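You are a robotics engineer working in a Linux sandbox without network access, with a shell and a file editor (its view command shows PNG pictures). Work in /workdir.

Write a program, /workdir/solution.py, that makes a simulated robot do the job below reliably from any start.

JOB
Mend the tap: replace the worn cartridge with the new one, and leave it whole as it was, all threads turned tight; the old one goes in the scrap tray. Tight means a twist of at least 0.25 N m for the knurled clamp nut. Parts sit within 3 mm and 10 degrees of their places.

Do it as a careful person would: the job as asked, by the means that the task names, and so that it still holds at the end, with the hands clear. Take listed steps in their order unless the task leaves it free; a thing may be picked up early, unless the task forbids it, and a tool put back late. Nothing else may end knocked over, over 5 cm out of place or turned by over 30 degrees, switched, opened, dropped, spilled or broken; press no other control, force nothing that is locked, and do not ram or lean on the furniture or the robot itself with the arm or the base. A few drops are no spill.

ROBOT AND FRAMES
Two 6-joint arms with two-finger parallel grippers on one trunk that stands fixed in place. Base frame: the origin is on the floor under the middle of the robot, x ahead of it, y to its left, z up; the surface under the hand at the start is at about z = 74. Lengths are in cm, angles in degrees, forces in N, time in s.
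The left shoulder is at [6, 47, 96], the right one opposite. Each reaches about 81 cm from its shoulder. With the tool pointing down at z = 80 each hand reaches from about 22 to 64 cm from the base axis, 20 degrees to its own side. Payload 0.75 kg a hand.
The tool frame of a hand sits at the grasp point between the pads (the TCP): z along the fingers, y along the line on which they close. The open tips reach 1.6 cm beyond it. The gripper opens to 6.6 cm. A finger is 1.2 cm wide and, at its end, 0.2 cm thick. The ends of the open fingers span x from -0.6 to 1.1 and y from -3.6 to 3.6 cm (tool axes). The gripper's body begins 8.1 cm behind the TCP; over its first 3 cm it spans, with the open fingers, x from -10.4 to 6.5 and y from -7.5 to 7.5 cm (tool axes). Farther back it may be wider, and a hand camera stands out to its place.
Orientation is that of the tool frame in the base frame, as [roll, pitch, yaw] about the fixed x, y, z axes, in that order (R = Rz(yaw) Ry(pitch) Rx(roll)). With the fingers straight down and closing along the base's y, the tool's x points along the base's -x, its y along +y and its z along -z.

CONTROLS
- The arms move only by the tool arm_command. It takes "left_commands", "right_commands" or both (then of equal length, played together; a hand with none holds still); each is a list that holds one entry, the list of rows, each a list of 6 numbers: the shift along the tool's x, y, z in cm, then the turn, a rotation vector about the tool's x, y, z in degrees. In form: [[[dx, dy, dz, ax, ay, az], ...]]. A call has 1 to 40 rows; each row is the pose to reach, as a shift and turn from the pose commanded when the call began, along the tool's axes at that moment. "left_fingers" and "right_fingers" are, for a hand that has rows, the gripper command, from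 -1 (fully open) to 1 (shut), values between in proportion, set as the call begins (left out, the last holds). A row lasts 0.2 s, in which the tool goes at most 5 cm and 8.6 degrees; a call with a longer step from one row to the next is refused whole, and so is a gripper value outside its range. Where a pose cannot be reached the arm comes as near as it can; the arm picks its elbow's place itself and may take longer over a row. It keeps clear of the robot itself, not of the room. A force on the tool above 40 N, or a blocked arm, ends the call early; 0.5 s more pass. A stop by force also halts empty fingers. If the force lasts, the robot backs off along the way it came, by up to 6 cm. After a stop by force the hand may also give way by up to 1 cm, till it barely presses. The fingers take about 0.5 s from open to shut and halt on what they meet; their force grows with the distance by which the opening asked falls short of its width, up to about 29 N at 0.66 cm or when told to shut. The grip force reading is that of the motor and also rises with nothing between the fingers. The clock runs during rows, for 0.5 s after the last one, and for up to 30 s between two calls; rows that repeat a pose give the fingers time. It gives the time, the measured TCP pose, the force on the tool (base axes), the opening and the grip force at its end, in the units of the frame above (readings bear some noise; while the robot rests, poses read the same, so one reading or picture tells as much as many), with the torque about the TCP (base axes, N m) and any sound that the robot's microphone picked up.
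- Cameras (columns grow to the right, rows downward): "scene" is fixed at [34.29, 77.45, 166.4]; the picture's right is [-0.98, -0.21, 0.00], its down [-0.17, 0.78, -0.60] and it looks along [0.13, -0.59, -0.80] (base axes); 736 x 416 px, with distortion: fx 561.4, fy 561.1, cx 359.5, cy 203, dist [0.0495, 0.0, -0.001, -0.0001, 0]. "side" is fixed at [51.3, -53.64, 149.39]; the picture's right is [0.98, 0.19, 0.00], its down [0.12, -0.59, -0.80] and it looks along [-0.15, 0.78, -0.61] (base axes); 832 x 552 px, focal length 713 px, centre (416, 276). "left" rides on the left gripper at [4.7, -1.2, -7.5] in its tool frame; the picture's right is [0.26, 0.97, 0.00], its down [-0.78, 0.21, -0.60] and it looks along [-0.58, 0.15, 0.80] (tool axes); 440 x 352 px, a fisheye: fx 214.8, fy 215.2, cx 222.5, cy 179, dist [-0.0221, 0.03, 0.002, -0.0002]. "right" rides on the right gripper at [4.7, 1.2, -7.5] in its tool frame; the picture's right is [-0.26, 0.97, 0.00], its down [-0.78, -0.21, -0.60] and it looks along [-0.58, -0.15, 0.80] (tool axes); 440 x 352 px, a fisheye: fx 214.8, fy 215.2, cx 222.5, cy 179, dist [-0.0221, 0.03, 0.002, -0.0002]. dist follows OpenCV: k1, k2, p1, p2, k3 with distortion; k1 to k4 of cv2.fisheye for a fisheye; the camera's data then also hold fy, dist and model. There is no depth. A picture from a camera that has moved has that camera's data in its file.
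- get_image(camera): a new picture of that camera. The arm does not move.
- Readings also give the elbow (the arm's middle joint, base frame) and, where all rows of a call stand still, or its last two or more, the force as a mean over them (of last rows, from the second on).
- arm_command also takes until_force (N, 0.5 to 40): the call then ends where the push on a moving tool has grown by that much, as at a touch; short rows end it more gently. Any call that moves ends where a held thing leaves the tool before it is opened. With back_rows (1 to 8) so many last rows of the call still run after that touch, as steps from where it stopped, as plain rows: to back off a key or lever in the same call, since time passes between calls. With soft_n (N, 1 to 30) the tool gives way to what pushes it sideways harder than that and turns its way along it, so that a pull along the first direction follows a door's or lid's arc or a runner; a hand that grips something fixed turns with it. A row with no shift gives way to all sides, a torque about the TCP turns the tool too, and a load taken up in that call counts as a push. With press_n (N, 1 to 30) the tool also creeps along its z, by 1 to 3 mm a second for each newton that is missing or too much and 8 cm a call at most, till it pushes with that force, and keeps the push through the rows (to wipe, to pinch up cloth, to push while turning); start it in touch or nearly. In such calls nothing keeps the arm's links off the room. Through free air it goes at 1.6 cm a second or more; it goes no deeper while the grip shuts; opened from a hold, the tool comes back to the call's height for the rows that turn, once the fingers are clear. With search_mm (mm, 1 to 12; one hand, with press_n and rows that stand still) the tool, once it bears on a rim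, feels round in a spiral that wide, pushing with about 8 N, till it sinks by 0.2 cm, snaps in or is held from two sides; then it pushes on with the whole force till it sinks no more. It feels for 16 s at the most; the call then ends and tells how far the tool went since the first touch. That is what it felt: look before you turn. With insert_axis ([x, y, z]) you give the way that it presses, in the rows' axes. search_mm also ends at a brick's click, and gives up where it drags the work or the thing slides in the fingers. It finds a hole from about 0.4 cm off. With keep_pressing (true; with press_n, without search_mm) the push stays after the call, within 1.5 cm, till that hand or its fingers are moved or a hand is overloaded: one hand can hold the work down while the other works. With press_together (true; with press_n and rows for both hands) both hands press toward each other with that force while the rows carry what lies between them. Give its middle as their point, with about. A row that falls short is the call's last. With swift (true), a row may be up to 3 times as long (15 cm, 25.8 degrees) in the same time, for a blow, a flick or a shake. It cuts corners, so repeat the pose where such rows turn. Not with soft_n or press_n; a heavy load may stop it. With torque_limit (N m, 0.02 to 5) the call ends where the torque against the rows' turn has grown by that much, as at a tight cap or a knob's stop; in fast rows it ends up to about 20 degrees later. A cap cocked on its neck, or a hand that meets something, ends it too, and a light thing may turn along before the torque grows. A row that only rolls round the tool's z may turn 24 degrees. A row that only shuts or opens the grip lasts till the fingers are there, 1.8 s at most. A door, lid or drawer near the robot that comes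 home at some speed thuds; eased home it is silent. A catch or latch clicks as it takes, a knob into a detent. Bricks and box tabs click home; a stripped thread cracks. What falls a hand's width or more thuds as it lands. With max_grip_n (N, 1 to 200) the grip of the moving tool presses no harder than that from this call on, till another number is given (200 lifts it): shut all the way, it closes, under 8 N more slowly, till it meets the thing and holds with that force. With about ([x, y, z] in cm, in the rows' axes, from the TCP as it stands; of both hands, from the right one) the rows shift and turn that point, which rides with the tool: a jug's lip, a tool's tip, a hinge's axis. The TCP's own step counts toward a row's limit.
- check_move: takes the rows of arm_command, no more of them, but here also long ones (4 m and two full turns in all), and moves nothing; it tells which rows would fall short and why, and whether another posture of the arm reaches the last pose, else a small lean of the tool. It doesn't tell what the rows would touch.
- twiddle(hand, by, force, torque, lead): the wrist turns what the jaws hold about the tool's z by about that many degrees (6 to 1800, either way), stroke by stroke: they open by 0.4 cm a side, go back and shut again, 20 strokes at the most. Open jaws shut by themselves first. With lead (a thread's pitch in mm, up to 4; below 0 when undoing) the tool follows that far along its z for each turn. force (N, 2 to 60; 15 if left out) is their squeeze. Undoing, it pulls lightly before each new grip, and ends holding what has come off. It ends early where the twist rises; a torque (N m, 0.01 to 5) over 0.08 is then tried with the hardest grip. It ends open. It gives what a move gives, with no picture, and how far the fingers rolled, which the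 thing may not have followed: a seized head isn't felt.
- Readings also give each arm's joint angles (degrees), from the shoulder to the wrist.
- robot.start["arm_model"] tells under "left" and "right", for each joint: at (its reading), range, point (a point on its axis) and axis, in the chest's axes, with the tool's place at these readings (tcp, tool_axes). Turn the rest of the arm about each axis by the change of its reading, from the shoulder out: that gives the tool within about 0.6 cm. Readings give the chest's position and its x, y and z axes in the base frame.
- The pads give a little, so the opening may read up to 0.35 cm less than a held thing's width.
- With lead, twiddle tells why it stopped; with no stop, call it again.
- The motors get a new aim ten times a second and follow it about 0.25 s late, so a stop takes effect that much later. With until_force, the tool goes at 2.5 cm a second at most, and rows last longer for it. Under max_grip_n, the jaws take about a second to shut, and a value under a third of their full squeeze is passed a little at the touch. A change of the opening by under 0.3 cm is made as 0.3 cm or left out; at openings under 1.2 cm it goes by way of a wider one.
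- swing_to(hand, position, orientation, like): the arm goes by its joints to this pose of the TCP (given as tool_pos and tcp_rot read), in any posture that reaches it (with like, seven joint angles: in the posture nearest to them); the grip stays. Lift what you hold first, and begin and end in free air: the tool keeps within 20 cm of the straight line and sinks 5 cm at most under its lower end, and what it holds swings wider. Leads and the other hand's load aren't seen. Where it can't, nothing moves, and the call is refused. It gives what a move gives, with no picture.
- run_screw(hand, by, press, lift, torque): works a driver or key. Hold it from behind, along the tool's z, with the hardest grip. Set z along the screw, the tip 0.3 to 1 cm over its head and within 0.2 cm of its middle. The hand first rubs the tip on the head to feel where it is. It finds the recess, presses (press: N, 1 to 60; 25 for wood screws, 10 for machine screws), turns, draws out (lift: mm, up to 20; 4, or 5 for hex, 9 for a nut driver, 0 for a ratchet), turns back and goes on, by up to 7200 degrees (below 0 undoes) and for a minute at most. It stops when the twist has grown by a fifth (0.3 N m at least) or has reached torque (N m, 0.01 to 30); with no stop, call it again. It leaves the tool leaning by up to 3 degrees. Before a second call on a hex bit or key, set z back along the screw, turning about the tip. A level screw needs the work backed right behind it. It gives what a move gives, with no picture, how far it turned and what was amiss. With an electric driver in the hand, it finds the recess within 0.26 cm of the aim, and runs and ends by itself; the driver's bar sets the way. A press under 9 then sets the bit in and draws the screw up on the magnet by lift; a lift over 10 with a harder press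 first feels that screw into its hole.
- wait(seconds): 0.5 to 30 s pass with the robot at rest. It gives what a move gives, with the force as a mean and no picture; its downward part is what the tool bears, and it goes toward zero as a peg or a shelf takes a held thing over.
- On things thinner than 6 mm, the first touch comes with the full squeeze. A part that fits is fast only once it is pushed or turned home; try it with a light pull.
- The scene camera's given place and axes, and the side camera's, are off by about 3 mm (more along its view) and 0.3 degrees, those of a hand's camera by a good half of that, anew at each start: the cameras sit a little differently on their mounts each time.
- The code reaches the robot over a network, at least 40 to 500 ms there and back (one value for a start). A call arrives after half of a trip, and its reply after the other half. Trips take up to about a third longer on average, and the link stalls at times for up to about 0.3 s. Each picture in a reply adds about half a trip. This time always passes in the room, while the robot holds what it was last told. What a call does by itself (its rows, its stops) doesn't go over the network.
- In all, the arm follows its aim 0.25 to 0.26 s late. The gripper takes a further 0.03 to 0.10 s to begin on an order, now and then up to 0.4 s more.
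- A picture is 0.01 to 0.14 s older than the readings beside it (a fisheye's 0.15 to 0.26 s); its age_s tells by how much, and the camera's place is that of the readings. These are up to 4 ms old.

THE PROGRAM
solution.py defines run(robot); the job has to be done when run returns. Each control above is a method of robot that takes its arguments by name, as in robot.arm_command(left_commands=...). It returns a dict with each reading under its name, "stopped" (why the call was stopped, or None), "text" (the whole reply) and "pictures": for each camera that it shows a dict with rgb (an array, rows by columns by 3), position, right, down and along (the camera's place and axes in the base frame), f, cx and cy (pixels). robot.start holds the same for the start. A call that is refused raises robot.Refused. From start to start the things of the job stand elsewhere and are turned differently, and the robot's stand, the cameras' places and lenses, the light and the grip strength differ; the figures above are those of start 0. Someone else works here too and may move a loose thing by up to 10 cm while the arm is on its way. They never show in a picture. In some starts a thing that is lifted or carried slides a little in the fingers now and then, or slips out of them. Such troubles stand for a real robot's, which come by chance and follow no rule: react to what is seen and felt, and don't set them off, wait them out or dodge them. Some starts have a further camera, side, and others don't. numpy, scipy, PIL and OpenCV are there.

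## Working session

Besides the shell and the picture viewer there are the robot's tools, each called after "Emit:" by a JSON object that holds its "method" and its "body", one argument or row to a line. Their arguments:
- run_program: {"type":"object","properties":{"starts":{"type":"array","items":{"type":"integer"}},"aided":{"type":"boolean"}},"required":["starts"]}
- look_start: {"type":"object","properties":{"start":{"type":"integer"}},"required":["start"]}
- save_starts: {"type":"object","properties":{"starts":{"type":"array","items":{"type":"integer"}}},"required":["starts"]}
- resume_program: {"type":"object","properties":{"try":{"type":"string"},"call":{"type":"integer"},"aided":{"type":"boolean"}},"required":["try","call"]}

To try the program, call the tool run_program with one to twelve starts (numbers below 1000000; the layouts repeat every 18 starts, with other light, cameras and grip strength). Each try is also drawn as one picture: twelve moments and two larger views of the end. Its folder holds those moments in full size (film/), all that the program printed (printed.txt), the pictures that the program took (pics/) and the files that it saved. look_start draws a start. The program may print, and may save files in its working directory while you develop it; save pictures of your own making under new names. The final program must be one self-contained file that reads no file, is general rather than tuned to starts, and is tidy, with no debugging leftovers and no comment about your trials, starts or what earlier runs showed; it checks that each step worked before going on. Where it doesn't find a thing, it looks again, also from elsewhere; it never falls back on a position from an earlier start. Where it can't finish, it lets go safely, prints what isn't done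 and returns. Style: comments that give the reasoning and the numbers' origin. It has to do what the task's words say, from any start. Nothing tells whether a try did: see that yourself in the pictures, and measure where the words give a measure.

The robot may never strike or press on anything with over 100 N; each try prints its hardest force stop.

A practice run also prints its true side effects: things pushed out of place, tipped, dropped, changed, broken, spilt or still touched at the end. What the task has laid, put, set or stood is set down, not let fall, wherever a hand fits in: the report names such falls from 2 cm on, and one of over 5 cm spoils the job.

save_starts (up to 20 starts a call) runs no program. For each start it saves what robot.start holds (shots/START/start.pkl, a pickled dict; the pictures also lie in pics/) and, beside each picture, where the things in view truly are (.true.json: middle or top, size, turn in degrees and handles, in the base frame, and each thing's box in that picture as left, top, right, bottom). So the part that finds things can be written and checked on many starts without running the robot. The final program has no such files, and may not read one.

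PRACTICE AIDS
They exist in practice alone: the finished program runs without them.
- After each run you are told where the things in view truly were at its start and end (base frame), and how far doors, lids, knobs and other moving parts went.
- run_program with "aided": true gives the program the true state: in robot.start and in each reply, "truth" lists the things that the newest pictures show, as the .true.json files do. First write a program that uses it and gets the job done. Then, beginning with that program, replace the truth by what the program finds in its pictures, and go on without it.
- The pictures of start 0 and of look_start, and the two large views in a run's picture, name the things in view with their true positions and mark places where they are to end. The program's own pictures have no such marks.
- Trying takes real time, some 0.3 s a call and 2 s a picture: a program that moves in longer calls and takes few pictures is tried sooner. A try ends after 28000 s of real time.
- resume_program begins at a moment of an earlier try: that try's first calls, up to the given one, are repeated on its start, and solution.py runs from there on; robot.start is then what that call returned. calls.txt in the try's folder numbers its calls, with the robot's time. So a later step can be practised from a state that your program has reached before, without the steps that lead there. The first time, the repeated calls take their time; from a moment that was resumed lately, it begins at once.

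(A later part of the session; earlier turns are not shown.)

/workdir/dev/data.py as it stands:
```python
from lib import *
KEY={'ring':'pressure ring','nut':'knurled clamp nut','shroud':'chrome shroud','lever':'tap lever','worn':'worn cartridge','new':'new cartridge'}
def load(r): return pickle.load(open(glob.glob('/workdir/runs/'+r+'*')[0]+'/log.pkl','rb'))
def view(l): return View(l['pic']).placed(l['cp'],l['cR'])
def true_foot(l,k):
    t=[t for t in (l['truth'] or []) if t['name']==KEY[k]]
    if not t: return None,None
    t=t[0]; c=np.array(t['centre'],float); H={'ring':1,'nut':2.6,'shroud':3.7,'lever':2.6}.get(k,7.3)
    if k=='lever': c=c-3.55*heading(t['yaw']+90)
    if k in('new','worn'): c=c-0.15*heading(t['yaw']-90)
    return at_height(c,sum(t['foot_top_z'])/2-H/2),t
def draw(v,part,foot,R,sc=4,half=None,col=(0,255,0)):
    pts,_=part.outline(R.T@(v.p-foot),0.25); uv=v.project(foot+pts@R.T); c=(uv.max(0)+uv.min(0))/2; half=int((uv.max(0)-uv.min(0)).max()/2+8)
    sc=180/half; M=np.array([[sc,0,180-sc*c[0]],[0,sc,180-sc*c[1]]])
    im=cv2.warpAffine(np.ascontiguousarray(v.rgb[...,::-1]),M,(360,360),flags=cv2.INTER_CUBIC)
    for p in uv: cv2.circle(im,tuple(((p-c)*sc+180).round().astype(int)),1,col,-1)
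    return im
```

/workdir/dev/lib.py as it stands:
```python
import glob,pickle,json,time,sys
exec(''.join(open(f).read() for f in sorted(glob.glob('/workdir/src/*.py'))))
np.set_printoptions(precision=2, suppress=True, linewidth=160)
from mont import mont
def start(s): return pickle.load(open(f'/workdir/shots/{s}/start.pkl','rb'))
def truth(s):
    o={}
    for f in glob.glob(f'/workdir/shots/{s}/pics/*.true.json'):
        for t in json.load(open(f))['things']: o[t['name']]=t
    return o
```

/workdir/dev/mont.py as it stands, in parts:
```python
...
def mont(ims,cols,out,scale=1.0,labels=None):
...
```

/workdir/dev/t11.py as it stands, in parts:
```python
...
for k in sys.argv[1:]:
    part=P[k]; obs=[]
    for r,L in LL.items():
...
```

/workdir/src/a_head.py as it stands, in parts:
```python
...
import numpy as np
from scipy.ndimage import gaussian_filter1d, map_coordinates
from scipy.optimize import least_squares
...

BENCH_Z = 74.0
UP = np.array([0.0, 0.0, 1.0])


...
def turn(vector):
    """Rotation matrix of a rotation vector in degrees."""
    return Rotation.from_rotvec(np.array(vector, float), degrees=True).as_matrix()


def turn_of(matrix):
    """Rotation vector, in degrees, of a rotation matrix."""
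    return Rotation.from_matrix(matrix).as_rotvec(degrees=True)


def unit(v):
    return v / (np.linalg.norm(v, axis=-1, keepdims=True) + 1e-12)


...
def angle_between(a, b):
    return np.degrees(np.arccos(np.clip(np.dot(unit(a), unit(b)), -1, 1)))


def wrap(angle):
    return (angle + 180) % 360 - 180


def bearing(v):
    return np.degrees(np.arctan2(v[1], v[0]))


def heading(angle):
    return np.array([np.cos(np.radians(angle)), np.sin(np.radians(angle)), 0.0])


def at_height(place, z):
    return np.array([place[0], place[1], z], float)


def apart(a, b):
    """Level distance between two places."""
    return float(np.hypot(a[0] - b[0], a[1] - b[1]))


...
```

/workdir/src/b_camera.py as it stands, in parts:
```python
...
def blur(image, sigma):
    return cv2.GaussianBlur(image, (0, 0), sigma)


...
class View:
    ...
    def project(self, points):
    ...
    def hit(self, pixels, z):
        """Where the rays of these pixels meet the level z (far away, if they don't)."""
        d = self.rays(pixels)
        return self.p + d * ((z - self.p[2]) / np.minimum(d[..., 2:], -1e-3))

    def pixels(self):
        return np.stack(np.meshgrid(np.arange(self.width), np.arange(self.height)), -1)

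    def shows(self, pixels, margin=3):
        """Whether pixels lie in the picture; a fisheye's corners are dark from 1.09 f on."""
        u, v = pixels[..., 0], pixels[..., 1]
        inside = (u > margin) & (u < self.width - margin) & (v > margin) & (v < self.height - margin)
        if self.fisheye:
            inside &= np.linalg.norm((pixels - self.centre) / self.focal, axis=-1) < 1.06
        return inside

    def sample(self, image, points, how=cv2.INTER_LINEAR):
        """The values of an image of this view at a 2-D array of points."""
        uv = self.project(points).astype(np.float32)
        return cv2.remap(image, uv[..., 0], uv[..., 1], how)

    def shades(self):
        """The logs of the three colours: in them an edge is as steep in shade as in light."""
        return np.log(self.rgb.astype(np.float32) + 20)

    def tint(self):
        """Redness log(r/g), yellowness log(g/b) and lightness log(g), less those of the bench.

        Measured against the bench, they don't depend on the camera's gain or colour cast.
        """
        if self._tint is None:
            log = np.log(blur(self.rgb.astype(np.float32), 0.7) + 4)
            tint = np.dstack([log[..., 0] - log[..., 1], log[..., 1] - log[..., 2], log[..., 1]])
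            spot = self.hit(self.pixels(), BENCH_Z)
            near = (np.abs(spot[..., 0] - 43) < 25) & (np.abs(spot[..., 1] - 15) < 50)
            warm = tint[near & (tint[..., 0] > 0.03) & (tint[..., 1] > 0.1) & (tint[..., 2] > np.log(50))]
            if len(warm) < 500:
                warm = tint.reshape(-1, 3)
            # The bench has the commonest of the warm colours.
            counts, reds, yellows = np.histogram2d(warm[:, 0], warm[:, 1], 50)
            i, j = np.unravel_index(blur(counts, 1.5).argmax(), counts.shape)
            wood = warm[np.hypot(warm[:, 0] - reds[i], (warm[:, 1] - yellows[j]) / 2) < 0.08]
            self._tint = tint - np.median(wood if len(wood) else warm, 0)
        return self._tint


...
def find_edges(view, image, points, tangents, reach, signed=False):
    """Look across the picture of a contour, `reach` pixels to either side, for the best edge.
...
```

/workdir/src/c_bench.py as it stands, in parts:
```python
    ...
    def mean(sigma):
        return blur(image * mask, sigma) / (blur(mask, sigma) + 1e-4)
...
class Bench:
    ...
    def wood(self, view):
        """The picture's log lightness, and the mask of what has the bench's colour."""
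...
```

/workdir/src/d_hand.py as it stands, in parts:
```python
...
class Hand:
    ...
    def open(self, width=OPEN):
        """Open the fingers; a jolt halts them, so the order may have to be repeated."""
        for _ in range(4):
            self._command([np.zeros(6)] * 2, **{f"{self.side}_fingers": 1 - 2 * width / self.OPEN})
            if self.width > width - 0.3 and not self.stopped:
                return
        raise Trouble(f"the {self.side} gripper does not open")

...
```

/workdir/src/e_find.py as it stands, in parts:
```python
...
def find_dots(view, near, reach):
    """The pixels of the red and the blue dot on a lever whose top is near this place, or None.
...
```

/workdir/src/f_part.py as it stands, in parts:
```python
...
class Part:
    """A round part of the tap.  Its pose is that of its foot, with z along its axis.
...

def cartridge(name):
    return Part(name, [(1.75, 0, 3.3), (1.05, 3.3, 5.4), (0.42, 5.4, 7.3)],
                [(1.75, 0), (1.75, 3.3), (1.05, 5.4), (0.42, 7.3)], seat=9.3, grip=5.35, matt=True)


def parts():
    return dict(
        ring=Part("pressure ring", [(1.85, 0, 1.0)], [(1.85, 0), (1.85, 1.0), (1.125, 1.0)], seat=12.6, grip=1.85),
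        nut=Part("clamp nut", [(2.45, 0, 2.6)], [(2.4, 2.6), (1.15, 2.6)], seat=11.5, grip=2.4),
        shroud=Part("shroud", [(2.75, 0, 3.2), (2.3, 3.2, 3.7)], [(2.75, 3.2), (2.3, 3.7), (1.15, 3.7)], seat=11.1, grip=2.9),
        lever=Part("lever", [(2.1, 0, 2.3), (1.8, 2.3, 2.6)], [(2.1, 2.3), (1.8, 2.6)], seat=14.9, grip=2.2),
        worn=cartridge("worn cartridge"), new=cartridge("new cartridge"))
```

```bash
cd /workdir; python3 - <<'E'
s=open('src/f_part.py').read()
i=s.index('def cartridge(name)')
s=s[:i]+'''def cartridge(name):
    return Part(name, [(1.75, 0, 3.25), (1.07, 3.25, 5.35), (0.43, 5.35, 7.3)],
                [(1.75, 0.1), (1.75, 3.25), (1.07, 5.35), (0.43, 7.3)], seat=9.3, grip=5.35, matt=True)


def parts():
    return dict(
        ring=Part("pressure ring", [(1.88, 0, 0.9)], [(1.88, 0), (1.88, 0.9), (1.16, 0.9)], seat=12.6, grip=1.85),
        nut=Part("clamp nut", [(2.45, 0, 2.5)], [(2.45, 2.5), (1.18, 2.5)], seat=11.5, grip=2.4),
        shroud=Part("shroud", [(2.75, 0, 3.3), (2.35, 3.3, 3.7)], [(2.75, 3.3), (2.35, 3.7), (1.2, 3.7)], seat=11.1, grip=2.9),
        lever=Part("lever", [(2.1, 0, 2.3), (1.9, 2.3, 2.57)], [(2.1, 2.3), (1.9, 2.57)], seat=14.9, grip=2.2),
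        worn=cartridge("worn cartridge"), new=cartridge("new cartridge"))
'''
open('src/f_part.py','w').write(s)
E
cd dev; sed -i 's|part=P\[k\]; obs=\[\]|part=P[k]; obs=[]; part.drums=[(r-.1,a,b-.2) for r,a,b in part.drums]|' t11.py;  (python3 t11.py ring > /tmp/a.txt 2>&1 &  python3 t11.py nut > /tmp/b.txt 2>&1; wait); cat /tmp/a.txt /tmp/b.txt
```

```text
{'009': array([-0.51, -0.2 ,  0.  ]), '011': array([ 0.32, -0.2 ,  0.  ])}
ring 13
[[1.92 0.05 0.66]
 [1.91 0.84 0.7 ]
 [1.16 0.76 0.66]]
mean [-0.01  0.05 -0.   -0.02 -0.02] sd [0.04 0.05 0.02 0.04 0.08]
{'009': array([-0.51, -0.2 ,  0.  ]), '011': array([ 0.32, -0.2 ,  0.  ])}
nut 14
[[2.45 2.46 0.87]
 [1.19 2.45 0.76]]
mean [-0.01  0.06 -0.   -0.13  0.05] sd [0.02 0.04 0.02 0.11 0.15]
```

```bash
cd /workdir; cat > src/f_part.py <<'E'


# ---------------------------------------------------------------------------------------------
# The round parts
# ---------------------------------------------------------------------------------------------

class Part:
    """A round part of the tap.  Its pose (foot, R) is that of its foot, with z along its axis.

    drums: its solid, as (radius, bottom, top).  rims: the circles (radius, height) that show as
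    edges.  seat: the height of its foot over the bench in the whole tap.  grip: the height of
    the tool point over its foot.  matt: its sides show too; polished ones mirror the wood.
    """

    def __init__(self, name, drums, rims, seat, grip, matt=False):
        self.name, self.drums, self.rims, self.grip, self.matt = name, drums, rims, grip, matt
        self.seat_z = BENCH_Z + seat
        self.foot, self.R = None, np.eye(3)

    def outline(self, view, foot, R, spacing):
        """Points and tangents (in the part's axes) of the contours that a camera sees."""
        eye, points, tangents = R.T @ (view.p - foot), [], []
        for radius, z in self.rims:
            for angle in np.linspace(0, 360, int(2 * np.pi * radius / spacing) + 4, endpoint=False):
                points.append(at_height(radius * heading(angle), z))
                tangents.append(heading(angle + 90))
        for radius, bottom, top in self.drums:
            if self.matt and apart(eye, (0, 0)) > 2 * radius:
                aside = np.degrees(np.arccos(radius / apart(eye, (0, 0))))
                for z in np.arange(bottom + spacing, top - spacing, 2 * spacing):
                    points += [at_height(radius * heading(bearing(eye) + a), z) for a in (-aside, aside)]
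                    tangents += [UP, UP]
        points = np.array(points)
        sight = points[:, None] + unit(eye - points)[:, None] * np.arange(0.1, 8, 0.1)[:, None]
        r, z = np.hypot(sight[..., 0], sight[..., 1]), sight[..., 2]
        hidden = np.any([(r < radius - 0.02) & (z > bottom) & (z < top)
                         for radius, bottom, top in self.drums], axis=(0, 2))
        if foot[2] > BENCH_Z + 8:       # on the tap, what is under the collar's rim is covered
            hidden |= foot[2] + points[:, 2] < COLLAR_Z
        return points[~hidden], np.array(tangents)[~hidden]

    def _guesses(self, view, foot, R, slack):
        """The few feet, within the slack, at which the most edges run along the contours."""
        dv, du = np.gradient(blur(np.log(view.rgb.astype(np.float32) + 20), 1.2), axis=(0, 1))
        tensor = np.dstack([(du * du).sum(2), (du * dv).sum(2), (dv * dv).sum(2)])
        # From 3 % a pixel on, faint edges count almost as much as strong ones.
        tensor = blur(tensor / (tensor[..., :1] + tensor[..., 2:] + 0.03 ** 2), 1.0)
        tensor *= view.shows(view.pixels())[..., None]
        step = 2.5 * np.linalg.norm(foot + self.grip * R[:, 2] - view.p) / view.focal[0]
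        shifts = np.stack(np.meshgrid(*[np.arange(-int(s / step), int(s / step) + 1) * step
                                        for s in slack]), -1).reshape(-1, 3)
        points, tangents = self.outline(view, foot, R, 0.5)
        places = foot + shifts[:, None] + points @ R.T
        u, v = np.moveaxis(unit(view.project(places + 0.01 * tangents @ R.T) - view.project(places)), 2, 0)
        uu, uv, vv = np.moveaxis(view.sample(tensor, places), 2, 0)
        scores = ((uu - vv) * (v * v - u * u) - 4 * uv * u * v).mean(1)
        guesses = []
        while len(guesses) < 4 and scores.max() > 0:
            best = shifts[scores.argmax()]
            guesses.append((foot + best, R))
            scores[np.linalg.norm(shifts - best, axis=1) < 0.5] = 0
        return guesses

    def _refine(self, view, foot, R, prior, slack):
        """Fit the contours to the edges; gives the share of them that was seen, and the pose."""
        def pose(x):
            return prior + x[:3], turn([x[3], x[4], 0]) @ R

        def off(x):
            at, rotation = pose(x)
            return ((view.project(at + points @ rotation.T) - edges) * normals).sum(1)

        def misfit(x):
            # Neighbouring edges err alike, so each counts little, and far ones hardly at all.
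            return np.r_[0.5 * weight * np.arctan(off(x) / 0.7), 2 * x / slack]
        x = np.r_[foot - prior, 0, 0]
        for reach in (4, 3, 2):
            at, rotation = pose(x)
            points, tangents = self.outline(view, at, rotation, 0.25)
            edges, normals, steep = find_edges(
                view, view.rgb.astype(np.float32), at + points @ rotation.T, tangents @ rotation.T, reach)
            weight = np.clip(steep / 2 - 0.5, 0, 1)     # grain and noise give 1 grey level a pixel
            x = least_squares(misfit, x, max_nfev=15).x
        return np.mean(weight * (np.abs(off(x)) < 1)), *pose(x)

    def fit(self, view, foot, R, aside, height, tilt):
        """How well (0 to 1) the picture shows the part near a pose, and the pose that it shows.

        It may be off by so many cm aside and in height, and by so many degrees of tilt.
        """
        slack = np.array([aside, aside, height, tilt, tilt])
        fits = [self._refine(view, *guess, foot, slack) for guess in self._guesses(view, foot, R, slack[:3])]
        return max(fits, key=lambda found: found[0], default=(0.0, foot, R))


class Lever(Part):
    """The lever's hub.  Its x axis runs along the blade; the blue dot is on its +y side."""

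    def _guesses(self, view, foot, R, slack):
        top = self.drums[-1][2]
        dots = find_dots(view, foot + top * UP, slack[0])
        if dots is None:
            return []
        heights = foot[2] + top + np.arange(-int(slack[2] / 0.4), int(slack[2] / 0.4) + 1) * 0.4
        return [((red + blue) / 2 - top * UP, turn(UP * (bearing(blue - red) - 90)))
                for red, blue in (view.hit(dots, z) for z in heights)]


def cartridge(name):
    """Body, neck and stem.  Its x axis points to the lug."""
    return Part(name, [(1.75, 0, 3.25), (1.07, 3.25, 5.35), (0.43, 5.35, 7.3)],
                [(1.75, 0.1), (1.75, 3.25), (1.07, 5.35), (0.43, 7.3)], seat=9.3, grip=5.35, matt=True)


def parts():
    return dict(
        ring=Part("pressure ring", [(1.9, 0, 0.85)], [(1.9, 0), (1.9, 0.85), (1.16, 0.85)], seat=12.6, grip=1.85),
        nut=Part("clamp nut", [(2.45, 0, 2.47)], [(2.45, 2.47), (1.19, 2.47)], seat=11.5, grip=2.4),
        shroud=Part("shroud", [(2.75, 0, 3.3), (2.35, 3.3, 3.7)], [(2.75, 3.3), (2.35, 3.7), (1.2, 3.7)], seat=11.1, grip=2.9),
        lever=Lever("lever", [(2.1, 0, 2.3), (1.9, 2.3, 2.57)], [(2.1, 2.3), (1.9, 2.57)], seat=14.9, grip=2.2),
        worn=cartridge("worn cartridge"), new=cartridge("new cartridge"))


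def find_mark(view, image, centre, radius, width):
    """The bearing of the one stretch of a level circle, `width` cm long, where an image is high.

    Also gives how many times higher it is there than at the next such stretch.
    """
    angles = np.arange(0.0, 360)
    circle = centre + np.array([[r * heading(a) for a in angles] for r in radius + np.array([-0.05, 0, 0.05])])
    profile = view.sample(image, circle).mean(0)
    span = round(np.degrees(width / radius))
    profile = profile - median_filter(profile, 3 * span, mode="wrap")
    means = uniform_filter1d(profile, span, mode="wrap")
    off = wrap(angles - means.argmax())
    weight = (np.clip(profile / means.max(), 0.3, 0.7) - 0.3) * (np.abs(off) < 0.8 * span)
    return (wrap(means.argmax() + weight @ off / weight.sum()),
            means.max() / max(means[np.abs(off) > 1.2 * span].max(), 1e-6))
E
python3 - <<'E'
s=open('/workdir/src/b_camera.py').read()
i=s.index('    def shades(self):'); j=s.index('    def tint(self):')
open('/workdir/src/b_camera.py','w').write(s[:i]+s[j:])
s=open('/workdir/src/a_head.py').read()
s=s.replace('import gaussian_filter1d, map_coordinates','import gaussian_filter1d, map_coordinates, median_filter, uniform_filter1d').replace('BENCH_Z = 74.0\n','BENCH_Z = 74.0\nCOLLAR_Z = BENCH_Z + 12.5       # the rim of the brass collar that takes the cartridge\n')
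open('/workdir/src/a_head.py','w').write(s)
s=open('/workdir/dev/data.py').read()
s=s.replace('part.outline(R.T@(v.p-foot),0.25)','part.outline(v,foot,R,0.25)')
open('/workdir/dev/data.py','w').write(s)
E
cat > dev/t12.py <<'E'
from data import *
P=parts(); rng=np.random.default_rng(0)
OFFS={'009':np.array([-.51,-.2,0])}
bad=[];lab=[]
for r in sys.argv[1:]:
    L=load(r); off=OFFS.get(r,np.array([.32,-.2,0]))
    for i,l in enumerate(L):
        tg=l['tag']; k=tg.split(' ')[0]
        if k not in P:
            if r in('013','014','017','018') and i<11: k='new'
            else: continue
        f,t=true_foot(l,k)
        if f is None: continue
        v=view(l); held=l['width']<6; bench=f[2]<74.2 and not held
        mode='held' if held else 'bench' if bench else 'seat'
        sl={'held':(1,1,4),'bench':(11,.2,1.5),'seat':(.4,.8,3)}[mode]
        d=rng.uniform(-.7,.7,3)*[sl[0],sl[0],sl[1] if mode!='bench' else 0]; t0=time.time()
        q,foot,R=P[k].fit(v,f+off+d,np.eye(3),*sl); e=foot-f-off
        print(r,i,f'{tg:13}',mode,'q %.2f'%q,e,'tilt %.1f/%d'%(angle_between(R[:,2],UP),t['tilt']),'yaw %.1f'%(bearing(R[:,0])-t['yaw']-90) if k=='lever' else '','%.1fs'%(time.time()-t0),'<<<<' if q<.5 or np.abs(e).max()>(.6 if bench else .2) else '')
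E
cd dev; (python3 t12.py 009 013 014 017 > /tmp/a.txt 2>&1 &  python3 t12.py 011 018 > /tmp/b.txt 2>&1; wait); cat /tmp/a.txt /tmp/b.txt
```

```text
009 5 lever over    seat q 0.79 [-0.01  0.02 -0.2 ] tilt 0.4/0 yaw -0.3 0.2s 
009 6 lever near    seat q 0.85 [-0.05  0.03 -0.06] tilt 0.7/0 yaw -0.2 0.2s 
009 7 lever grip    held q 0.86 [-0.02  0.02 -0.06] tilt 0.9/0 yaw 0.1 0.2s 
009 8 lever up      held q 0.85 [ 0.07 -0.01 -0.16] tilt 0.5/0 yaw 0.2 0.2s 
009 9 lever hover   held q 0.82 [ 0.11 -0.13 -0.11] tilt 0.8/1 yaw 0.6 0.2s 
009 10 lever set     held q 0.82 [ 0.07 -0.04  0.04] tilt 0.9/0 yaw -0.9 0.1s 
009 11 lever free    held q 0.90 [ 0.11 -0.09  0.01] tilt 0.3/0 yaw -0.8 0.1s 
009 12 lever left    held q 0.76 [ 0.08 -0.08 -0.09] tilt 0.7/0 yaw -0.5 0.1s 
009 13 shroud over   held q 0.82 [-0.03 -0.01  0.09] tilt 0.5/0  0.2s 
009 14 shroud near   held q 0.78 [-0.    0.13 -0.06] tilt 0.6/0  0.2s 
009 15 shroud grip   held q 0.69 [-0.02  0.12 -0.05] tilt 0.5/0  0.2s 
009 16 shroud up     held q 0.68 [ 0.    0.05 -0.06] tilt 2.0/2  0.2s 
009 17 shroud hover  held q 0.71 [ 0.11 -0.1   0.13] tilt 2.2/3  0.2s 
009 18 shroud set    held q 0.74 [ 0.16 -0.12  0.07] tilt 1.0/0  0.2s 
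009 19 shroud free   seat q 0.34 [ 0.24  0.04 -0.52] tilt 0.7/24  0.2s <<<<
009 20 shroud left   bench q 0.79 [ 0.15 -0.07  0.06] tilt 0.3/0  0.4s 
009 21 nut over      seat q 0.79 [-0.08  0.08  0.16] tilt 0.6/0  0.1s 
009 22 nut near      seat q 0.78 [-0.05  0.13  0.02] tilt 0.7/0  0.1s 
009 23 nut rolled    seat q 0.83 [0.01 0.04 0.  ] tilt 0.1/0  0.1s 
009 24 nut pre       seat q 0.72 [ 0.01  0.06 -0.03] tilt 0.2/0  0.2s 
009 30 nut grip      held q 0.92 [-0.08  0.07 -0.06] tilt 0.5/0  0.2s 
009 31 nut up        held q 0.91 [ 0.01  0.09 -0.05] tilt 0.6/0  0.2s 
009 32 nut hover     held q 0.89 [ 0.14 -0.22  0.16] tilt 1.6/3  0.2s <<<<
009 33 nut set       held q 0.91 [ 0.17 -0.29  0.08] tilt 0.3/0  0.3s <<<<
Traceback (most recent call last):
  File "/workdir/dev/t12.py", line 18, in <module>
    q,foot,R=P[k].fit(v,f+off+d,np.eye(3),*sl); e=foot-f-off
             ~~~~~~~~^^^^^^^^^^^^^^^^^^^^^^^^^
  File "<string>", line 745, in fit
  File "<string>", line 708, in _guesses
  File "<string>", line 175, in sample
cv2.error: OpenCV(4.12.0) /io/opencv/modules/imgproc/src/imgwarp.cpp:1713: error: (-215:Assertion failed) dst.cols < SHRT_MAX && dst.rows < SHRT_MAX && src.cols < SHRT_MAX && src.rows < SHRT_MAX in function 'remap'

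011 5 lever over    seat q 0.77 [-0.01 -0.   -0.04] tilt 0.3/0 yaw 0.1 0.2s 
011 6 lever near    seat q 0.84 [-0.08  0.03  0.01] tilt 1.0/0 yaw 0.3 0.2s 
011 7 lever grip    held q 0.86 [-0.05  0.02  0.01] tilt 0.7/0 yaw -0.2 0.1s 
011 8 lever up      held q 0.86 [ 0.08  0.04 -0.07] tilt 0.5/0 yaw -0.3 0.2s 
011 9 lever hover   held q 0.84 [ 0.02 -0.11 -0.05] tilt 0.6/1 yaw -0.6 0.2s 
011 10 lever free    bench q 0.89 [ 0.1  -0.11 -0.03] tilt 0.2/0 yaw -0.0 0.1s 
011 11 lever left    bench q 0.71 [ 0.09 -0.24 -0.03] tilt 0.1/0 yaw 0.4 0.1s 
011 12 shroud over   seat q 0.78 [-0.08  0.01  0.13] tilt 0.8/0  0.1s 
011 13 shroud near   seat q 0.76 [-0.04  0.04  0.06] tilt 0.5/0  0.1s 
011 14 shroud grip   held q 0.73 [-0.01  0.09 -0.  ] tilt 0.7/0  0.3s 
011 15 shroud up     held q 0.78 [-0.03  0.1  -0.  ] tilt 0.4/1  0.3s 
011 16 shroud hover  held q 0.74 [ 0.13 -0.13  0.03] tilt 0.8/2  0.3s 
Traceback (most recent call last):
  File "/workdir/dev/t12.py", line 18, in <module>
    q,foot,R=P[k].fit(v,f+off+d,np.eye(3),*sl); e=foot-f-off
             ~~~~~~~~^^^^^^^^^^^^^^^^^^^^^^^^^
  File "<string>", line 745, in fit
  File "<string>", line 708, in _guesses
  File "<string>", line 175, in sample
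cv2.error: OpenCV(4.12.0) /io/opencv/modules/imgproc/src/imgwarp.cpp:1713: error: (-215:Assertion failed) dst.cols < SHRT_MAX && dst.rows < SHRT_MAX && src.cols < SHRT_MAX && src.rows < SHRT_MAX in function 'remap'
```

```bash
cd /workdir; sed -i 's|step = 2.5 \* np.linalg.norm(foot + self.grip \* R\[:, 2\] - view.p) / view.focal\[0\]|step = max(2.5 * np.linalg.norm(foot + self.grip * R[:, 2] - view.p) / view.focal[0], slack[0] / 60)|' src/f_part.py; sed -i 's/11,.2,1.5/11,.15,1.5/' dev/t12.py; cd dev; (python3 t12.py 009 013 014 017 > /tmp/a.txt 2>&1 &  python3 t12.py 011 018 > /tmp/b.txt 2>&1; wait); tail -n +26 /tmp/a.txt | cut -c1-90; tail -n +13 /tmp/b.txt | cut -c1-90
```

```text
009 35 nut left      bench q 0.94 [ 0.19 -0.19  0.01] tilt 0.2/0  0.3s 
009 36 ring over     seat q 0.73 [-0.03  0.02  0.08] tilt 0.8/0  0.1s 
009 37 ring near     seat q 0.77 [-0.02  0.19 -0.04] tilt 0.6/0  0.2s 
009 38 ring grip     held q 0.74 [-0.01  0.16 -0.1 ] tilt 1.0/1  0.3s 
009 39 ring up       held q 0.84 [ 0.03  0.07 -0.13] tilt 0.4/0  0.2s 
009 40 ring hover    held q 0.79 [ 0.14 -0.24 -0.01] tilt 2.3/2  0.2s <<<<
009 41 ring set      held q 0.89 [ 0.15 -0.13  0.01] tilt 0.4/0  0.3s 
009 42 ring free     bench q 0.90 [ 0.15 -0.15  0.  ] tilt 0.2/0  0.4s 
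009 43 ring left     bench q 0.85 [ 0.12 -0.22 -0.  ] tilt 0.1/0  0.3s 
013 0 above         bench q 0.69 [ 0.1   0.09 -0.02] tilt 0.5/0  0.3s 
013 1 near          bench q 0.74 [0.09 0.1  0.01] tilt 0.3/0  0.4s 
013 2 pre           bench q 0.74 [0.1  0.18 0.01] tilt 0.4/0  0.4s 
013 3 grip          held q 0.59 [0.02 0.14 0.08] tilt 0.3/0  0.2s 
013 4 over          held q 0.66 [-0.03  0.12  0.04] tilt 2.0/1  0.3s 
013 5 rim           held q 0.69 [-0.06  0.01  0.01] tilt 1.1/1  0.3s 
013 6 in            held q 0.71 [0.   0.08 0.06] tilt 0.9/1  0.3s 
014 0               bench q 0.82 [ 0.04  0.06 -0.01] tilt 0.4/0  0.3s 
014 1 over          held q 0.58 [ 0.03  0.05 -0.16] tilt 1.2/1  0.2s 
014 2 searched      held q 0.57 [ 0.07  0.07 -0.11] tilt 0.9/0  0.3s 
014 3 let go        held q 0.61 [ 0.03  0.02 -0.08] tilt 1.1/0  0.2s 
014 4 pulled        held q 0.54 [-0.02  0.09  0.14] tilt 1.6/3  0.2s 
014 5 searched      held q 0.60 [ 0.21  0.02 -0.04] tilt 3.1/5  0.2s <<<<
014 6 let go        held q 0.73 [0.18 0.02 0.  ] tilt 3.0/5  0.2s 
014 7 pulled        held q 0.55 [ 0.15 -0.04 -0.22] tilt 0.9/1  0.3s <<<<
014 8 searched      held q 0.62 [ 0.05 -0.09  0.09] tilt 2.8/3  0.2s 
014 9 let go        held q 0.66 [0.02 0.02 0.07] tilt 2.2/3  0.2s 
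014 10 pulled        held q 0.65 [-0.09  0.09  0.03] tilt 1.4/3  0.3s 
017 0               bench q 0.78 [ 0.05  0.05 -0.02] tilt 0.4/0  0.3s 
017 1 over          held q 0.58 [-0.02  0.11  0.07] tilt 1.6/2  0.3s 
017 2 searched      held q 0.48 [-0.   -0.02  0.02] tilt 1.2/1  0.2s <<<<
017 3 more          held q 0.52 [ 0.06 -0.03  0.04] tilt 1.3/2  0.3s 
017 4 done          seat q 0.68 [ 0.04  0.08 -0.01] tilt 0.6/2  0.1s 
011 17 shroud free   bench q 0.81 [ 0.14 -0.36  0.09] tilt 0.7/0  0.5s 
011 18 shroud left   bench q 0.71 [ 0.11 -0.31  0.08] tilt 0.3/0  0.5s 
011 19 nut over      seat q 0.74 [-0.03  0.01  0.06] tilt 0.1/0  0.1s 
011 20 nut near      seat q 0.80 [0.01 0.03 0.02] tilt 0.3/0  0.1s 
011 21 nut rolled    seat q 0.80 [-0.03 -0.04  0.02] tilt 0.3/0  0.1s 
011 22 nut grip      held q 0.92 [-0.06  0.09  0.  ] tilt 0.5/0  0.2s 
011 23 nut up        held q 0.89 [-0.04  0.01  0.01] tilt 2.7/3  0.2s 
011 24 nut hover     held q 0.93 [-0.01 -0.18  0.09] tilt 1.5/1  0.2s 
011 25 nut free      bench q 0.90 [ 0.15 -0.2   0.04] tilt 0.2/0  0.3s 
011 26 nut left      bench q 0.83 [ 0.13 -0.29  0.02] tilt 0.2/0  0.3s 
011 27 ring over     seat q 0.66 [-0.05  0.01  0.11] tilt 0.8/1  0.1s 
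011 28 ring near     seat q 0.65 [-0.09  0.02  0.17] tilt 0.8/1  0.1s 
011 29 ring grip     held q 0.62 [-0.07  0.05 -0.05] tilt 1.3/1  0.2s 
011 30 ring up       held q 0.79 [-0.   -0.01 -0.01] tilt 1.2/1  0.3s 
011 31 ring hover    held q 0.81 [ 0.02 -0.23  0.05] tilt 1.7/2  0.3s <<<<
011 32 ring free     bench q 0.81 [ 0.02 -0.26  0.06] tilt 0.3/0  0.4s 
011 33 ring left     bench q 0.86 [ 0.02 -0.31  0.01] tilt 0.1/0  0.4s 
011 34 worn over     seat q 0.53 [-0.04 -0.08  0.31] tilt 1.8/1  0.1s <<<<
011 35 worn near     seat q 0.54 [ 0.11  0.14 -0.55] tilt 0.8/1  0.1s <<<<
011 36 worn grip     held q 0.69 [ 0.22  0.27 -0.27] tilt 2.6/1  0.2s <<<<
011 37 worn up       held q 0.50 [-0.03 -0.05 -0.05] tilt 1.9/3  0.2s 
011 38 worn hover    held q 0.39 [ 0.65  0.09 -0.74] tilt 3.6/7  0.2s <<<<
011 39 worn free     bench q 0.68 [ 0.04 -0.38  0.03] tilt 0.0/0  0.4s 
011 40 worn left     bench q 0.71 [ 0.08 -0.2   0.01] tilt 0.4/0  0.4s 
011 45 new           bench q 0.76 [0.12 0.06 0.  ] tilt 0.4/0  0.3s 
018 0               bench q 0.78 [ 0.05  0.05 -0.01] tilt 0.4/0  0.3s 
018 1 over          held q 0.71 [-0.03  0.05  0.03] tilt 0.9/0  0.2s 
018 2 searched      held q 0.50 [ 0.07  0.13 -0.5 ] tilt 1.0/2  0.2s <<<<
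018 3 rolled        held q 0.59 [ 0.03 -0.05  0.07] tilt 2.0/3  0.2s 
018 4 rolled        held q 0.55 [ 0.18  0.04 -0.41] tilt 1.8/3  0.2s <<<<
018 5 rolled        held q 0.55 [-0.25 -0.21 -0.02] tilt 2.5/3  0.2s <<<<
018 6 rolled        held q 0.52 [ 0.04 -0.02 -0.05] tilt 1.3/3  0.2s 
018 7 pressed       held q 0.63 [ 0.11 -0.    0.01] tilt 1.6/3  0.2s 
018 8 pressed       held q 0.55 [-0.07 -0.08  0.08] tilt 1.2/2  0.2s 
018 9 pressed       held q 0.75 [ 0.35  0.1  -0.17] tilt 2.4/1  0.2s <<<<
018 10 done          seat q 0.63 [ 0.08  0.14 -0.41] tilt 0.5/2  0.1s <<<<
018 11 ring hover    bench q 0.89 [ 0.03 -0.29  0.01] tilt 0.1/0  0.3s 
018 12 ring over     held q 0.84 [ 0.01  0.07 -0.05] tilt 0.3/1  0.2s 
018 13 ring above    held q 0.85 [-0.01  0.05  0.18] tilt 0.4/0  0.2s 
018 14 ring in       held q 0.89 [-0.    0.07 -0.01] tilt 0.4/0  0.2s 
018 15 ring on       held q 0.62 [-0.1   0.02  0.04] tilt 0.6/0  0.2s 
018 16 ring done     seat q 0.67 [-0.11 -0.05  0.25] tilt 0.6/0  0.1s <<<<
018 17 nut hover     bench q 0.86 [ 0.1  -0.27  0.03] tilt 0.2/0  0.3s 
018 18 nut over      held q 0.92 [-0.08  0.03  0.04] tilt 1.5/1  0.2s 
018 19 nut above     held q 0.91 [-0.05  0.1   0.07] tilt 0.4/1  0.2s 
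018 20 nut in        held q 0.84 [-0.03  0.07 -0.01] tilt 0.2/0  0.2s 
018 21 nut free      seat q 0.87 [-0.01  0.06 -0.03] tilt 0.1/0  0.1s 
018 28 shroud hover  bench q 0.71 [ 0.12 -0.55  0.12] tilt 0.4/0  0.3s 
018 29 shroud over   held q 0.78 [-0.01  0.08 -0.01] tilt 0.6/0  0.3s 
018 30 shroud above  held q 0.73 [-0.04  0.04  0.12] tilt 0.3/1  0.3s 
018 31 shroud in     held q 0.70 [-0.04  0.1  -0.03] tilt 0.2/1  0.4s 
018 32 shroud done   seat q 0.76 [-0.04  0.    0.04] tilt 0.4/0  0.1s 
018 33 lever hover   bench q 0.73 [ 0.08 -0.22 -0.02] tilt 0.1/0 yaw 0.3 0.1s 
018 34 lever over    held q 0.82 [-0.03  0.05  0.05] tilt 0.8/1 yaw 0.1 0.2s 
018 35 lever above   held q 0.80 [-0.01  0.05 -0.06] tilt 1.2/0 yaw 0.4 0.1s 
018 36 lever in      held q 0.82 [-0.04  0.   -0.02] tilt 0.6/0 yaw 1.6 0.2s 
018 37 lever done    seat q 0.83 [0.03 0.04 0.04] tilt 0.6/0 yaw -0.2 0.1s 
```

```bash
cd /workdir/dev; cat > t13.py <<'E'
from data import *
P=parts(); ims=[];lab=[]
OFF=np.array([.32,-.15,0])
for r,k,idx in (('011','worn',(34,35,36,38)),('018','new',(1,2,9,10))):
    L=load(r)
    for i in idx:
        l=L[i]; v=view(l); f,t=true_foot(l,k)
        q,foot,R=P[k].fit(v,f+OFF,np.eye(3),.1,.1,3)
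        print(k,i,l['tag'],'q %.2f'%q,foot-f-OFF,turn_of(R))
        im=draw(v,P[k],foot,R); ims.append(np.clip(im*1.8,0,255).astype(np.uint8)); lab.append(f'{k} {i} {q:.2f}')
mont(ims,4,'/workdir/v/a.png',1.3,lab)
E
python3 t13.py
```

```text
worn 34 worn over q 0.61 [-0.03  0.   -0.01] [ 0.35 -1.04  0.  ]
worn 35 worn near q 0.71 [-0.02  0.01 -0.01] [-0.09 -1.46  0.  ]
worn 36 worn grip q 0.63 [ 0.01 -0.01  0.  ] [ 0.41 -0.67  0.  ]
worn 38 worn hover q 0.36 [ 0.01 -0.    0.  ] [0.35 0.02 0.  ]
new 1 over q 0.68 [-0.02 -0.   -0.  ] [ 0.83 -0.21  0.  ]
new 2 searched q 0.55 [-0.   -0.03  0.  ] [ 0.22 -0.47  0.  ]
new 9 pressed q 0.61 [-0.02 -0.02  0.02] [0.11 0.37 0.  ]
new 10 done q 0.73 [ 0.   -0.02  0.01] [-0.21 -0.6   0.  ]
```

View /workdir/v/a.png

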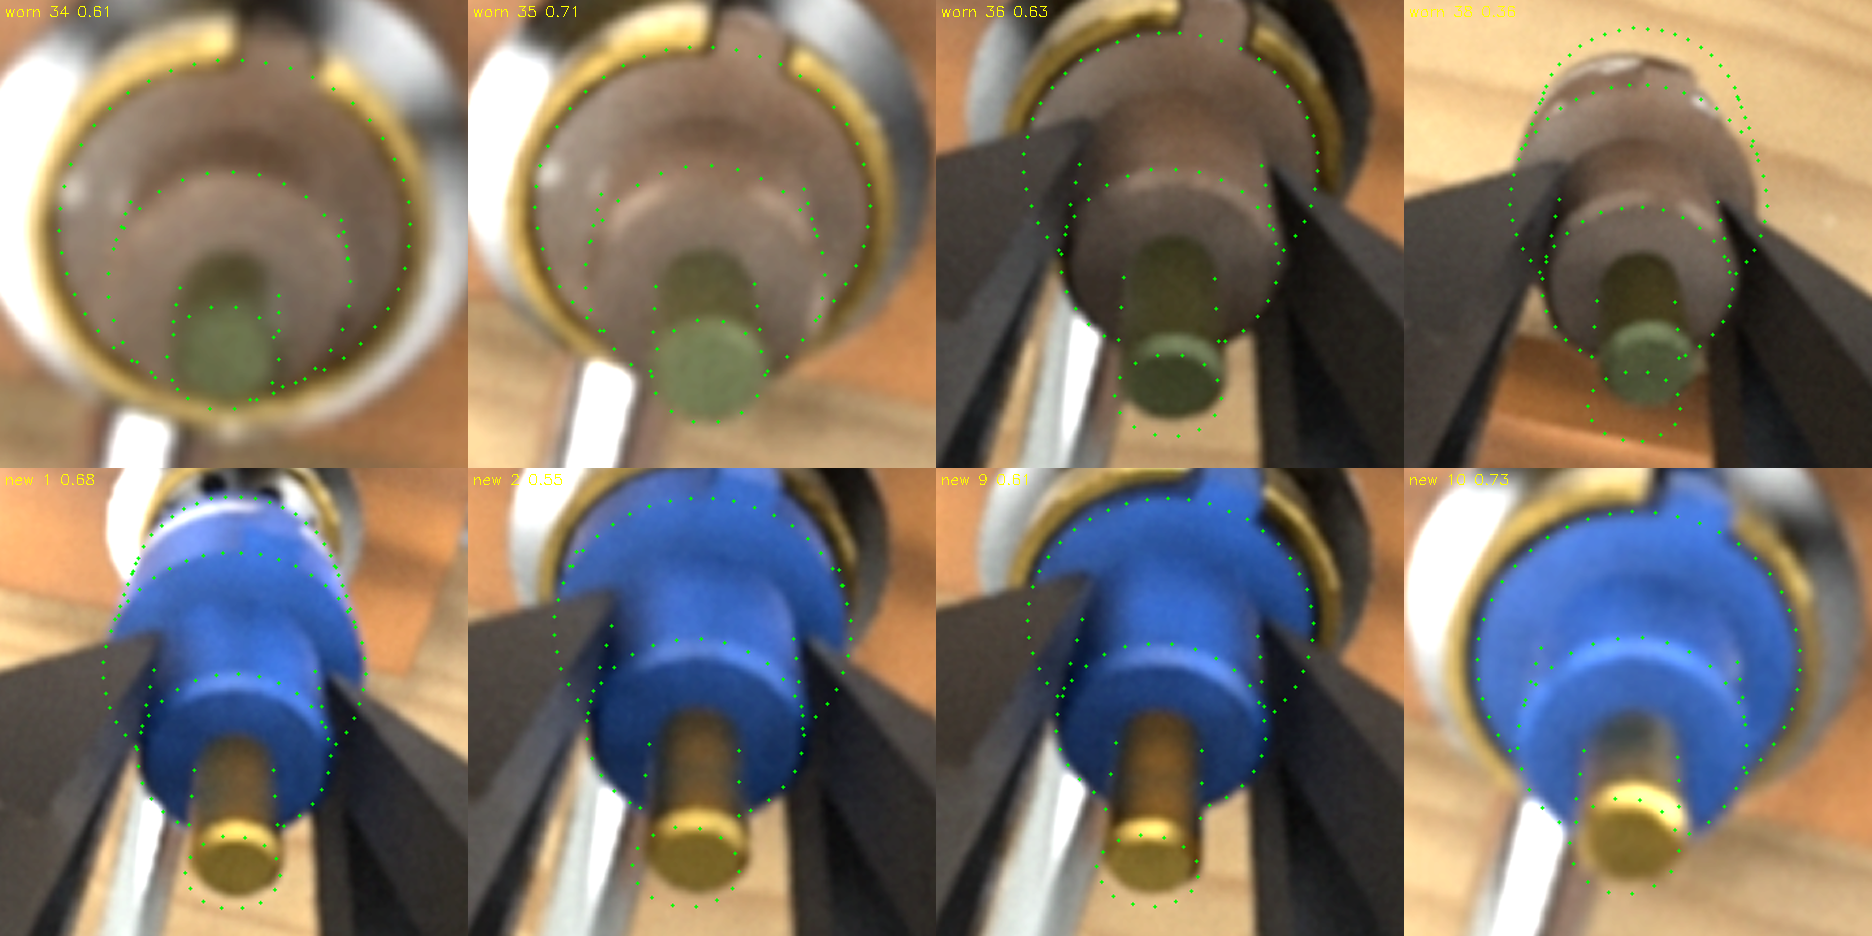

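```bash
cd /workdir; python3 - <<'E'
s=open('src/f_part.py').read()
s=s.replace('''[(1.75, 0, 3.25), (1.07, 3.25, 5.35), (0.43, 5.35, 7.3)],
                [(1.75, 0.1), (1.75, 3.25), (1.07, 5.35), (0.43, 7.3)]''','''[(1.75, 0, 3.25), (1.06, 3.25, 5.3), (0.43, 5.3, 7.15)],
                [(1.75, 0.1), (1.75, 3.25), (1.06, 5.3), (0.43, 5.35), (0.43, 7.15)]''')
s=s.replace('def outline(self, view, foot, R, spacing):','def outline(self, view, foot, R, count):')
s=s.replace('np.linspace(0, 360, int(2 * np.pi * radius / spacing) + 4, endpoint=False)','np.linspace(0, 360, count, endpoint=False)')
s=s.replace('np.arange(bottom + spacing, top - spacing, 2 * spacing)','np.linspace(bottom + 0.3, top - 0.3, count // 8)')
s=s.replace('self.outline(view, foot, R, 0.5)','self.outline(view, foot, R, 24)').replace('self.outline(view, at, rotation, 0.25)','self.outline(view, at, rotation, 48)')
open('src/f_part.py','w').write(s)
E
sed -i 's/part.outline(v,foot,R,0.25)/part.outline(v,foot,R,48)/' dev/data.py
cat > dev/t14.py <<'E'
from data import *
P=parts(); rng=np.random.default_rng(0); E=[]
for r in ('011','013','014','017','018'):
    L=load(r); off=np.array([.32,-.15,0])
    for i,l in enumerate(L):
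        tg=l['tag']; k=tg.split(' ')[0]
        if k not in P and r!='011' and i<11: k='new'
        if k not in('new','worn'): continue
        f,t=true_foot(l,k)
        if f is None: continue
        v=view(l); held=l['width']<6; bench=f[2]<74.2 and not held
        mode='held' if held else 'bench' if bench else 'seat'
        sl={'held':(.8,.8,5),'bench':(11,.15,1.5),'seat':(.15,.8,2)}[mode]
        d=rng.uniform(-.7,.7,3)*[sl[0],sl[0],sl[1] if mode!='bench' else 0]
        q,foot,R=P[k].fit(v,f+off+d,np.eye(3),*sl); e=foot-f-off; E.append(np.abs(e).max())
        if q<.5 or np.abs(e).max()>(.45 if bench else .2): print(r,i,f'{tg:13}',mode,'q %.2f'%q,e,'tilt %.1f/%d'%(angle_between(R[:,2],UP),t['tilt']))
        if bench and k=='new':
            rgb=v.rgb.astype(np.float32); print('   lug',r,i,'off-axis %.1f'%apart(v.p,foot),find_mark(v,rgb[...,2]-rgb[...,0],foot+3.2*UP,1.92,.75),wrap(t['yaw']-90))
print(len(E),np.median(E))
L=load('011')
for i in (34,35,41,42,43,44):
    v=view(L[i]); rgb=v.rgb.astype(np.float32)
    print('notch',i,'off-axis %.1f'%apart(v.p,[49.32,19.8]),[np.round(find_mark(v,rgb[...,2]-rgb[...,0],np.array([49.32,19.83,z]),r,.9),1) for r,z in((1.95,86.5),(2.0,86.5),(1.95,86.6))])
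E
cd dev; python3 t14.py
```

```text
011 34 worn over     seat q 0.66 [ 0.03 -0.03 -0.33] tilt 0.1/1
011 37 worn up       held q 0.58 [-0.05  0.05  0.23] tilt 1.1/3
011 38 worn hover    held q 0.53 [ 0.49 -0.1  -0.32] tilt 4.3/7
   lug 011 45 off-axis 5.5 (np.float64(16.74709156275412), np.float32(3.9853308)) 16.0
   lug 013 0 off-axis 1.1 (np.float64(14.981752605690332), np.float32(20.759697)) 16.0
   lug 013 1 off-axis 5.0 (np.float64(-122.21594314207294), np.float32(1.1866356)) 16.0
   lug 013 2 off-axis 5.0 (np.float64(-115.04967900952465), np.float32(1.0395485)) 16.0
   lug 014 0 off-axis 4.9 (np.float64(15.993692148072768), np.float32(5.244858)) 16.0
014 4 pulled        held q 0.60 [ 0.12  0.07 -0.8 ] tilt 3.4/3
   lug 017 0 off-axis 5.0 (np.float64(16.537482061780082), np.float32(3.3457568)) 16.0
017 3 more          held q 0.59 [ 0.48 -0.03 -0.1 ] tilt 2.4/2
   lug 018 0 off-axis 5.0 (np.float64(15.982642964123585), np.float32(4.6742325)) 16.0
018 3 rolled        held q 0.60 [ 0.21 -0.04 -0.01] tilt 3.3/3
018 4 rolled        held q 0.63 [ 0.22 -0.05  0.04] tilt 3.8/3
018 6 rolled        held q 0.59 [ 0.13  0.13 -0.63] tilt 2.8/3
018 7 pressed       held q 0.58 [ 0.28 -0.04  0.12] tilt 3.8/3
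42 0.13458856463543625
notch 34 off-axis 4.6 [array([-178.6,   15.8]), array([-178.5,   13.2]), array([-178.5,   11.8])]
notch 35 off-axis 4.5 [array([180. ,   6.9]), array([179.9,   7.9]), array([-179.9,    9.8])]
notch 41 off-axis 4.9 [array([178.3,   5.4]), array([178.5,   3.9]), array([178.5,   3. ])]
notch 42 off-axis 1.1 [array([-179.6,    9.8]), array([180. ,   6.5]), array([-179.4,    8.2])]
notch 43 off-axis 4.6 [array([-170.2,    4.6]), array([-170.5,    2.1]), array([-171.2,    3.4])]
notch 44 off-axis 4.7 [array([179.9,   4.9]), array([-179.8,    3.1]), array([-179.8,    2.2])]
```

```bash
cd /workdir/dev; cat > t15.py <<'E'
from data import *
P=parts(); res={k:[] for k in P}
for r in ('011','018'):
    L=load(r); off=np.array([.35,-.3,0])
    for i,l in enumerate(L):
        if l['p'][2]>90 or l['width']<6 or apart(l['p'],[49,20])<5: continue
        v=view(l)
        for k in P:
            q,foot,R=P[k].fit(v,at_height(l['p'],74),np.eye(3),11,.15,1.5)
            who=[kk for kk in P if true_foot(l,kk)[0] is not None and apart(true_foot(l,kk)[0]+off,foot)<2]
            res[k].append((round(q,2),r,i,who))
for k in P:
    print(k,'true',sorted(x[0] for x in res[k] if k in x[3]))
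    print('   false',sorted([x for x in res[k] if k not in x[3]],reverse=True)[:6])
L=load('011')
for rims in ([(2.05,1.41),(1.83,1.41)],[(2.1,1.41),(1.83,1.41)],[(2.1,1.41),(1.78,1.41)],[(2.1,1.41)],[(2.15,1.41)]):
    C=Part('collar',[(2.05,0,1.4)],rims,11.1,1.4); print(rims)
    for i in (34,35,41,42,43,44):
        q,f,R=C.fit(view(L[i]),np.array([49.32,19.8,85.1]),np.eye(3),.3,.3,1); print('   ',i,'%.2f'%q,f,end='')
    print()
E
python3 t15.py
```

```text
ring true [np.float32(0.81), np.float32(0.86), np.float32(0.9)]
   false [(np.float32(0.63), '018', 0, ['new']), (np.float32(0.57), '011', 45, ['new']), (np.float32(0.46), '011', 39, ['worn']), (np.float32(0.44), '011', 18, ['lever']), (np.float32(0.42), '018', 28, ['lever']), (np.float32(0.42), '011', 17, ['lever'])]
nut true [np.float32(0.87), np.float32(0.89), np.float32(0.89)]
   false [(np.float32(0.59), '011', 18, ['shroud']), (np.float32(0.52), '011', 45, ['new']), (np.float32(0.48), '018', 28, ['lever']), (np.float32(0.44), '011', 40, ['worn']), (np.float32(0.43), '018', 0, ['new']), (np.float32(0.42), '018', 11, ['ring'])]
shroud true [np.float32(0.59), np.float32(0.6), np.float32(0.67), np.float32(0.72), np.float32(0.83)]
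   false [(np.float32(0.38), '011', 10, []), (np.float32(0.33), '011', 45, ['new']), (np.float32(0.32), '018', 11, ['ring']), (np.float32(0.32), '018', 0, ['new']), (np.float32(0.31), '011', 33, ['ring']), (np.float32(0.3), '011', 40, ['worn'])]
lever true [np.float32(0.51), np.float32(0.62), np.float32(0.74), np.float32(0.77), np.float32(0.79), np.float32(0.8), np.float32(0.85), np.float32(0.88)]
   false [(np.float32(0.29), '011', 45, ['new']), (np.float32(0.26), '011', 40, ['worn']), (np.float32(0.24), '018', 0, ['new']), (np.float32(0.19), '018', 17, ['nut']), (np.float32(0.18), '011', 26, ['nut']), (np.float32(0.15), '011', 25, ['nut'])]
worn true [np.float32(0.65), np.float32(0.8)]
   false [(np.float32(0.75), '011', 45, ['new']), (np.float32(0.7), '018', 0, ['new']), (np.float32(0.43), '011', 17, []), (np.float32(0.4), '018', 33, ['lever']), (np.float32(0.4), '011', 32, []), (np.float32(0.38), '018', 11, ['ring'])]
new true [np.float32(0.7), np.float32(0.75)]
   false [(np.float32(0.8), '011', 40, ['worn']), (np.float32(0.65), '011', 39, ['worn']), (np.float32(0.43), '011', 17, []), (np.float32(0.4), '018', 33, ['lever']), (np.float32(0.4), '011', 32, []), (np.float32(0.38), '018', 11, ['ring'])]
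[(2.05, 1.41), (1.83, 1.41)]
    34 0.53 [49.26 19.78 85.13]    35 0.52 [49.32 19.8  85.1 ]    41 0.57 [49.32 19.8  85.1 ]    42 0.77 [49.32 19.82 85.17]    43 0.70 [49.35 19.55 85.16]    44 0.70 [49.32 19.8  85.1 ]
[(2.1, 1.41), (1.83, 1.41)]
    34 0.47 [49.28 19.8  85.16]    35 0.46 [49.32 19.8  85.1 ]    41 0.52 [49.32 19.8  85.1 ]    42 nan [49.32 19.8  85.1 ]    43 nan [49.32 19.8  85.1 ]    44 0.68 [49.32 19.8  85.1 ]
[(2.1, 1.41), (1.78, 1.41)]
    34 0.47 [49.28 19.69 85.2 ]    35 0.48 [49.32 19.8  85.1 ]    41 0.53 [49.32 19.8  85.1 ]    42 nan [49.32 19.8  85.1 ]    43 0.72 [49.35 19.51 85.09]    44 0.59 [49.32 19.8  85.1 ]
[(2.1, 1.41)]
    34 0.52 [49.32 19.8  85.1 ]    35 0.41 [49.32 19.8  85.1 ]    41 0.44 [49.32 19.8  85.1 ]    42 nan [49.32 19.8  85.1 ]    43 0.56 [49.13 19.85 85.17]    44 0.46 [49.32 19.8  85.1 ]
[(2.15, 1.41)]
    34 0.54 [49.33 19.92 85.1 ]    35 0.34 [49.32 19.8  85.1 ]    41 0.43 [49.38 19.75 85.14]    42 nan [49.32 19.8  85.1 ]    43 0.60 [49.15 19.87 85.12]    44 0.36 [49.32 19.8  85.1 ]
numpy/_core/fromnumeric.py:3860: RuntimeWarning: Mean of empty slice.
  return _methods._mean(a, axis=axis, dtype=dtype,
numpy/_core/_methods.py:144: RuntimeWarning: invalid value encountered in divide
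  ret = ret.dtype.type(ret / rcount)
```

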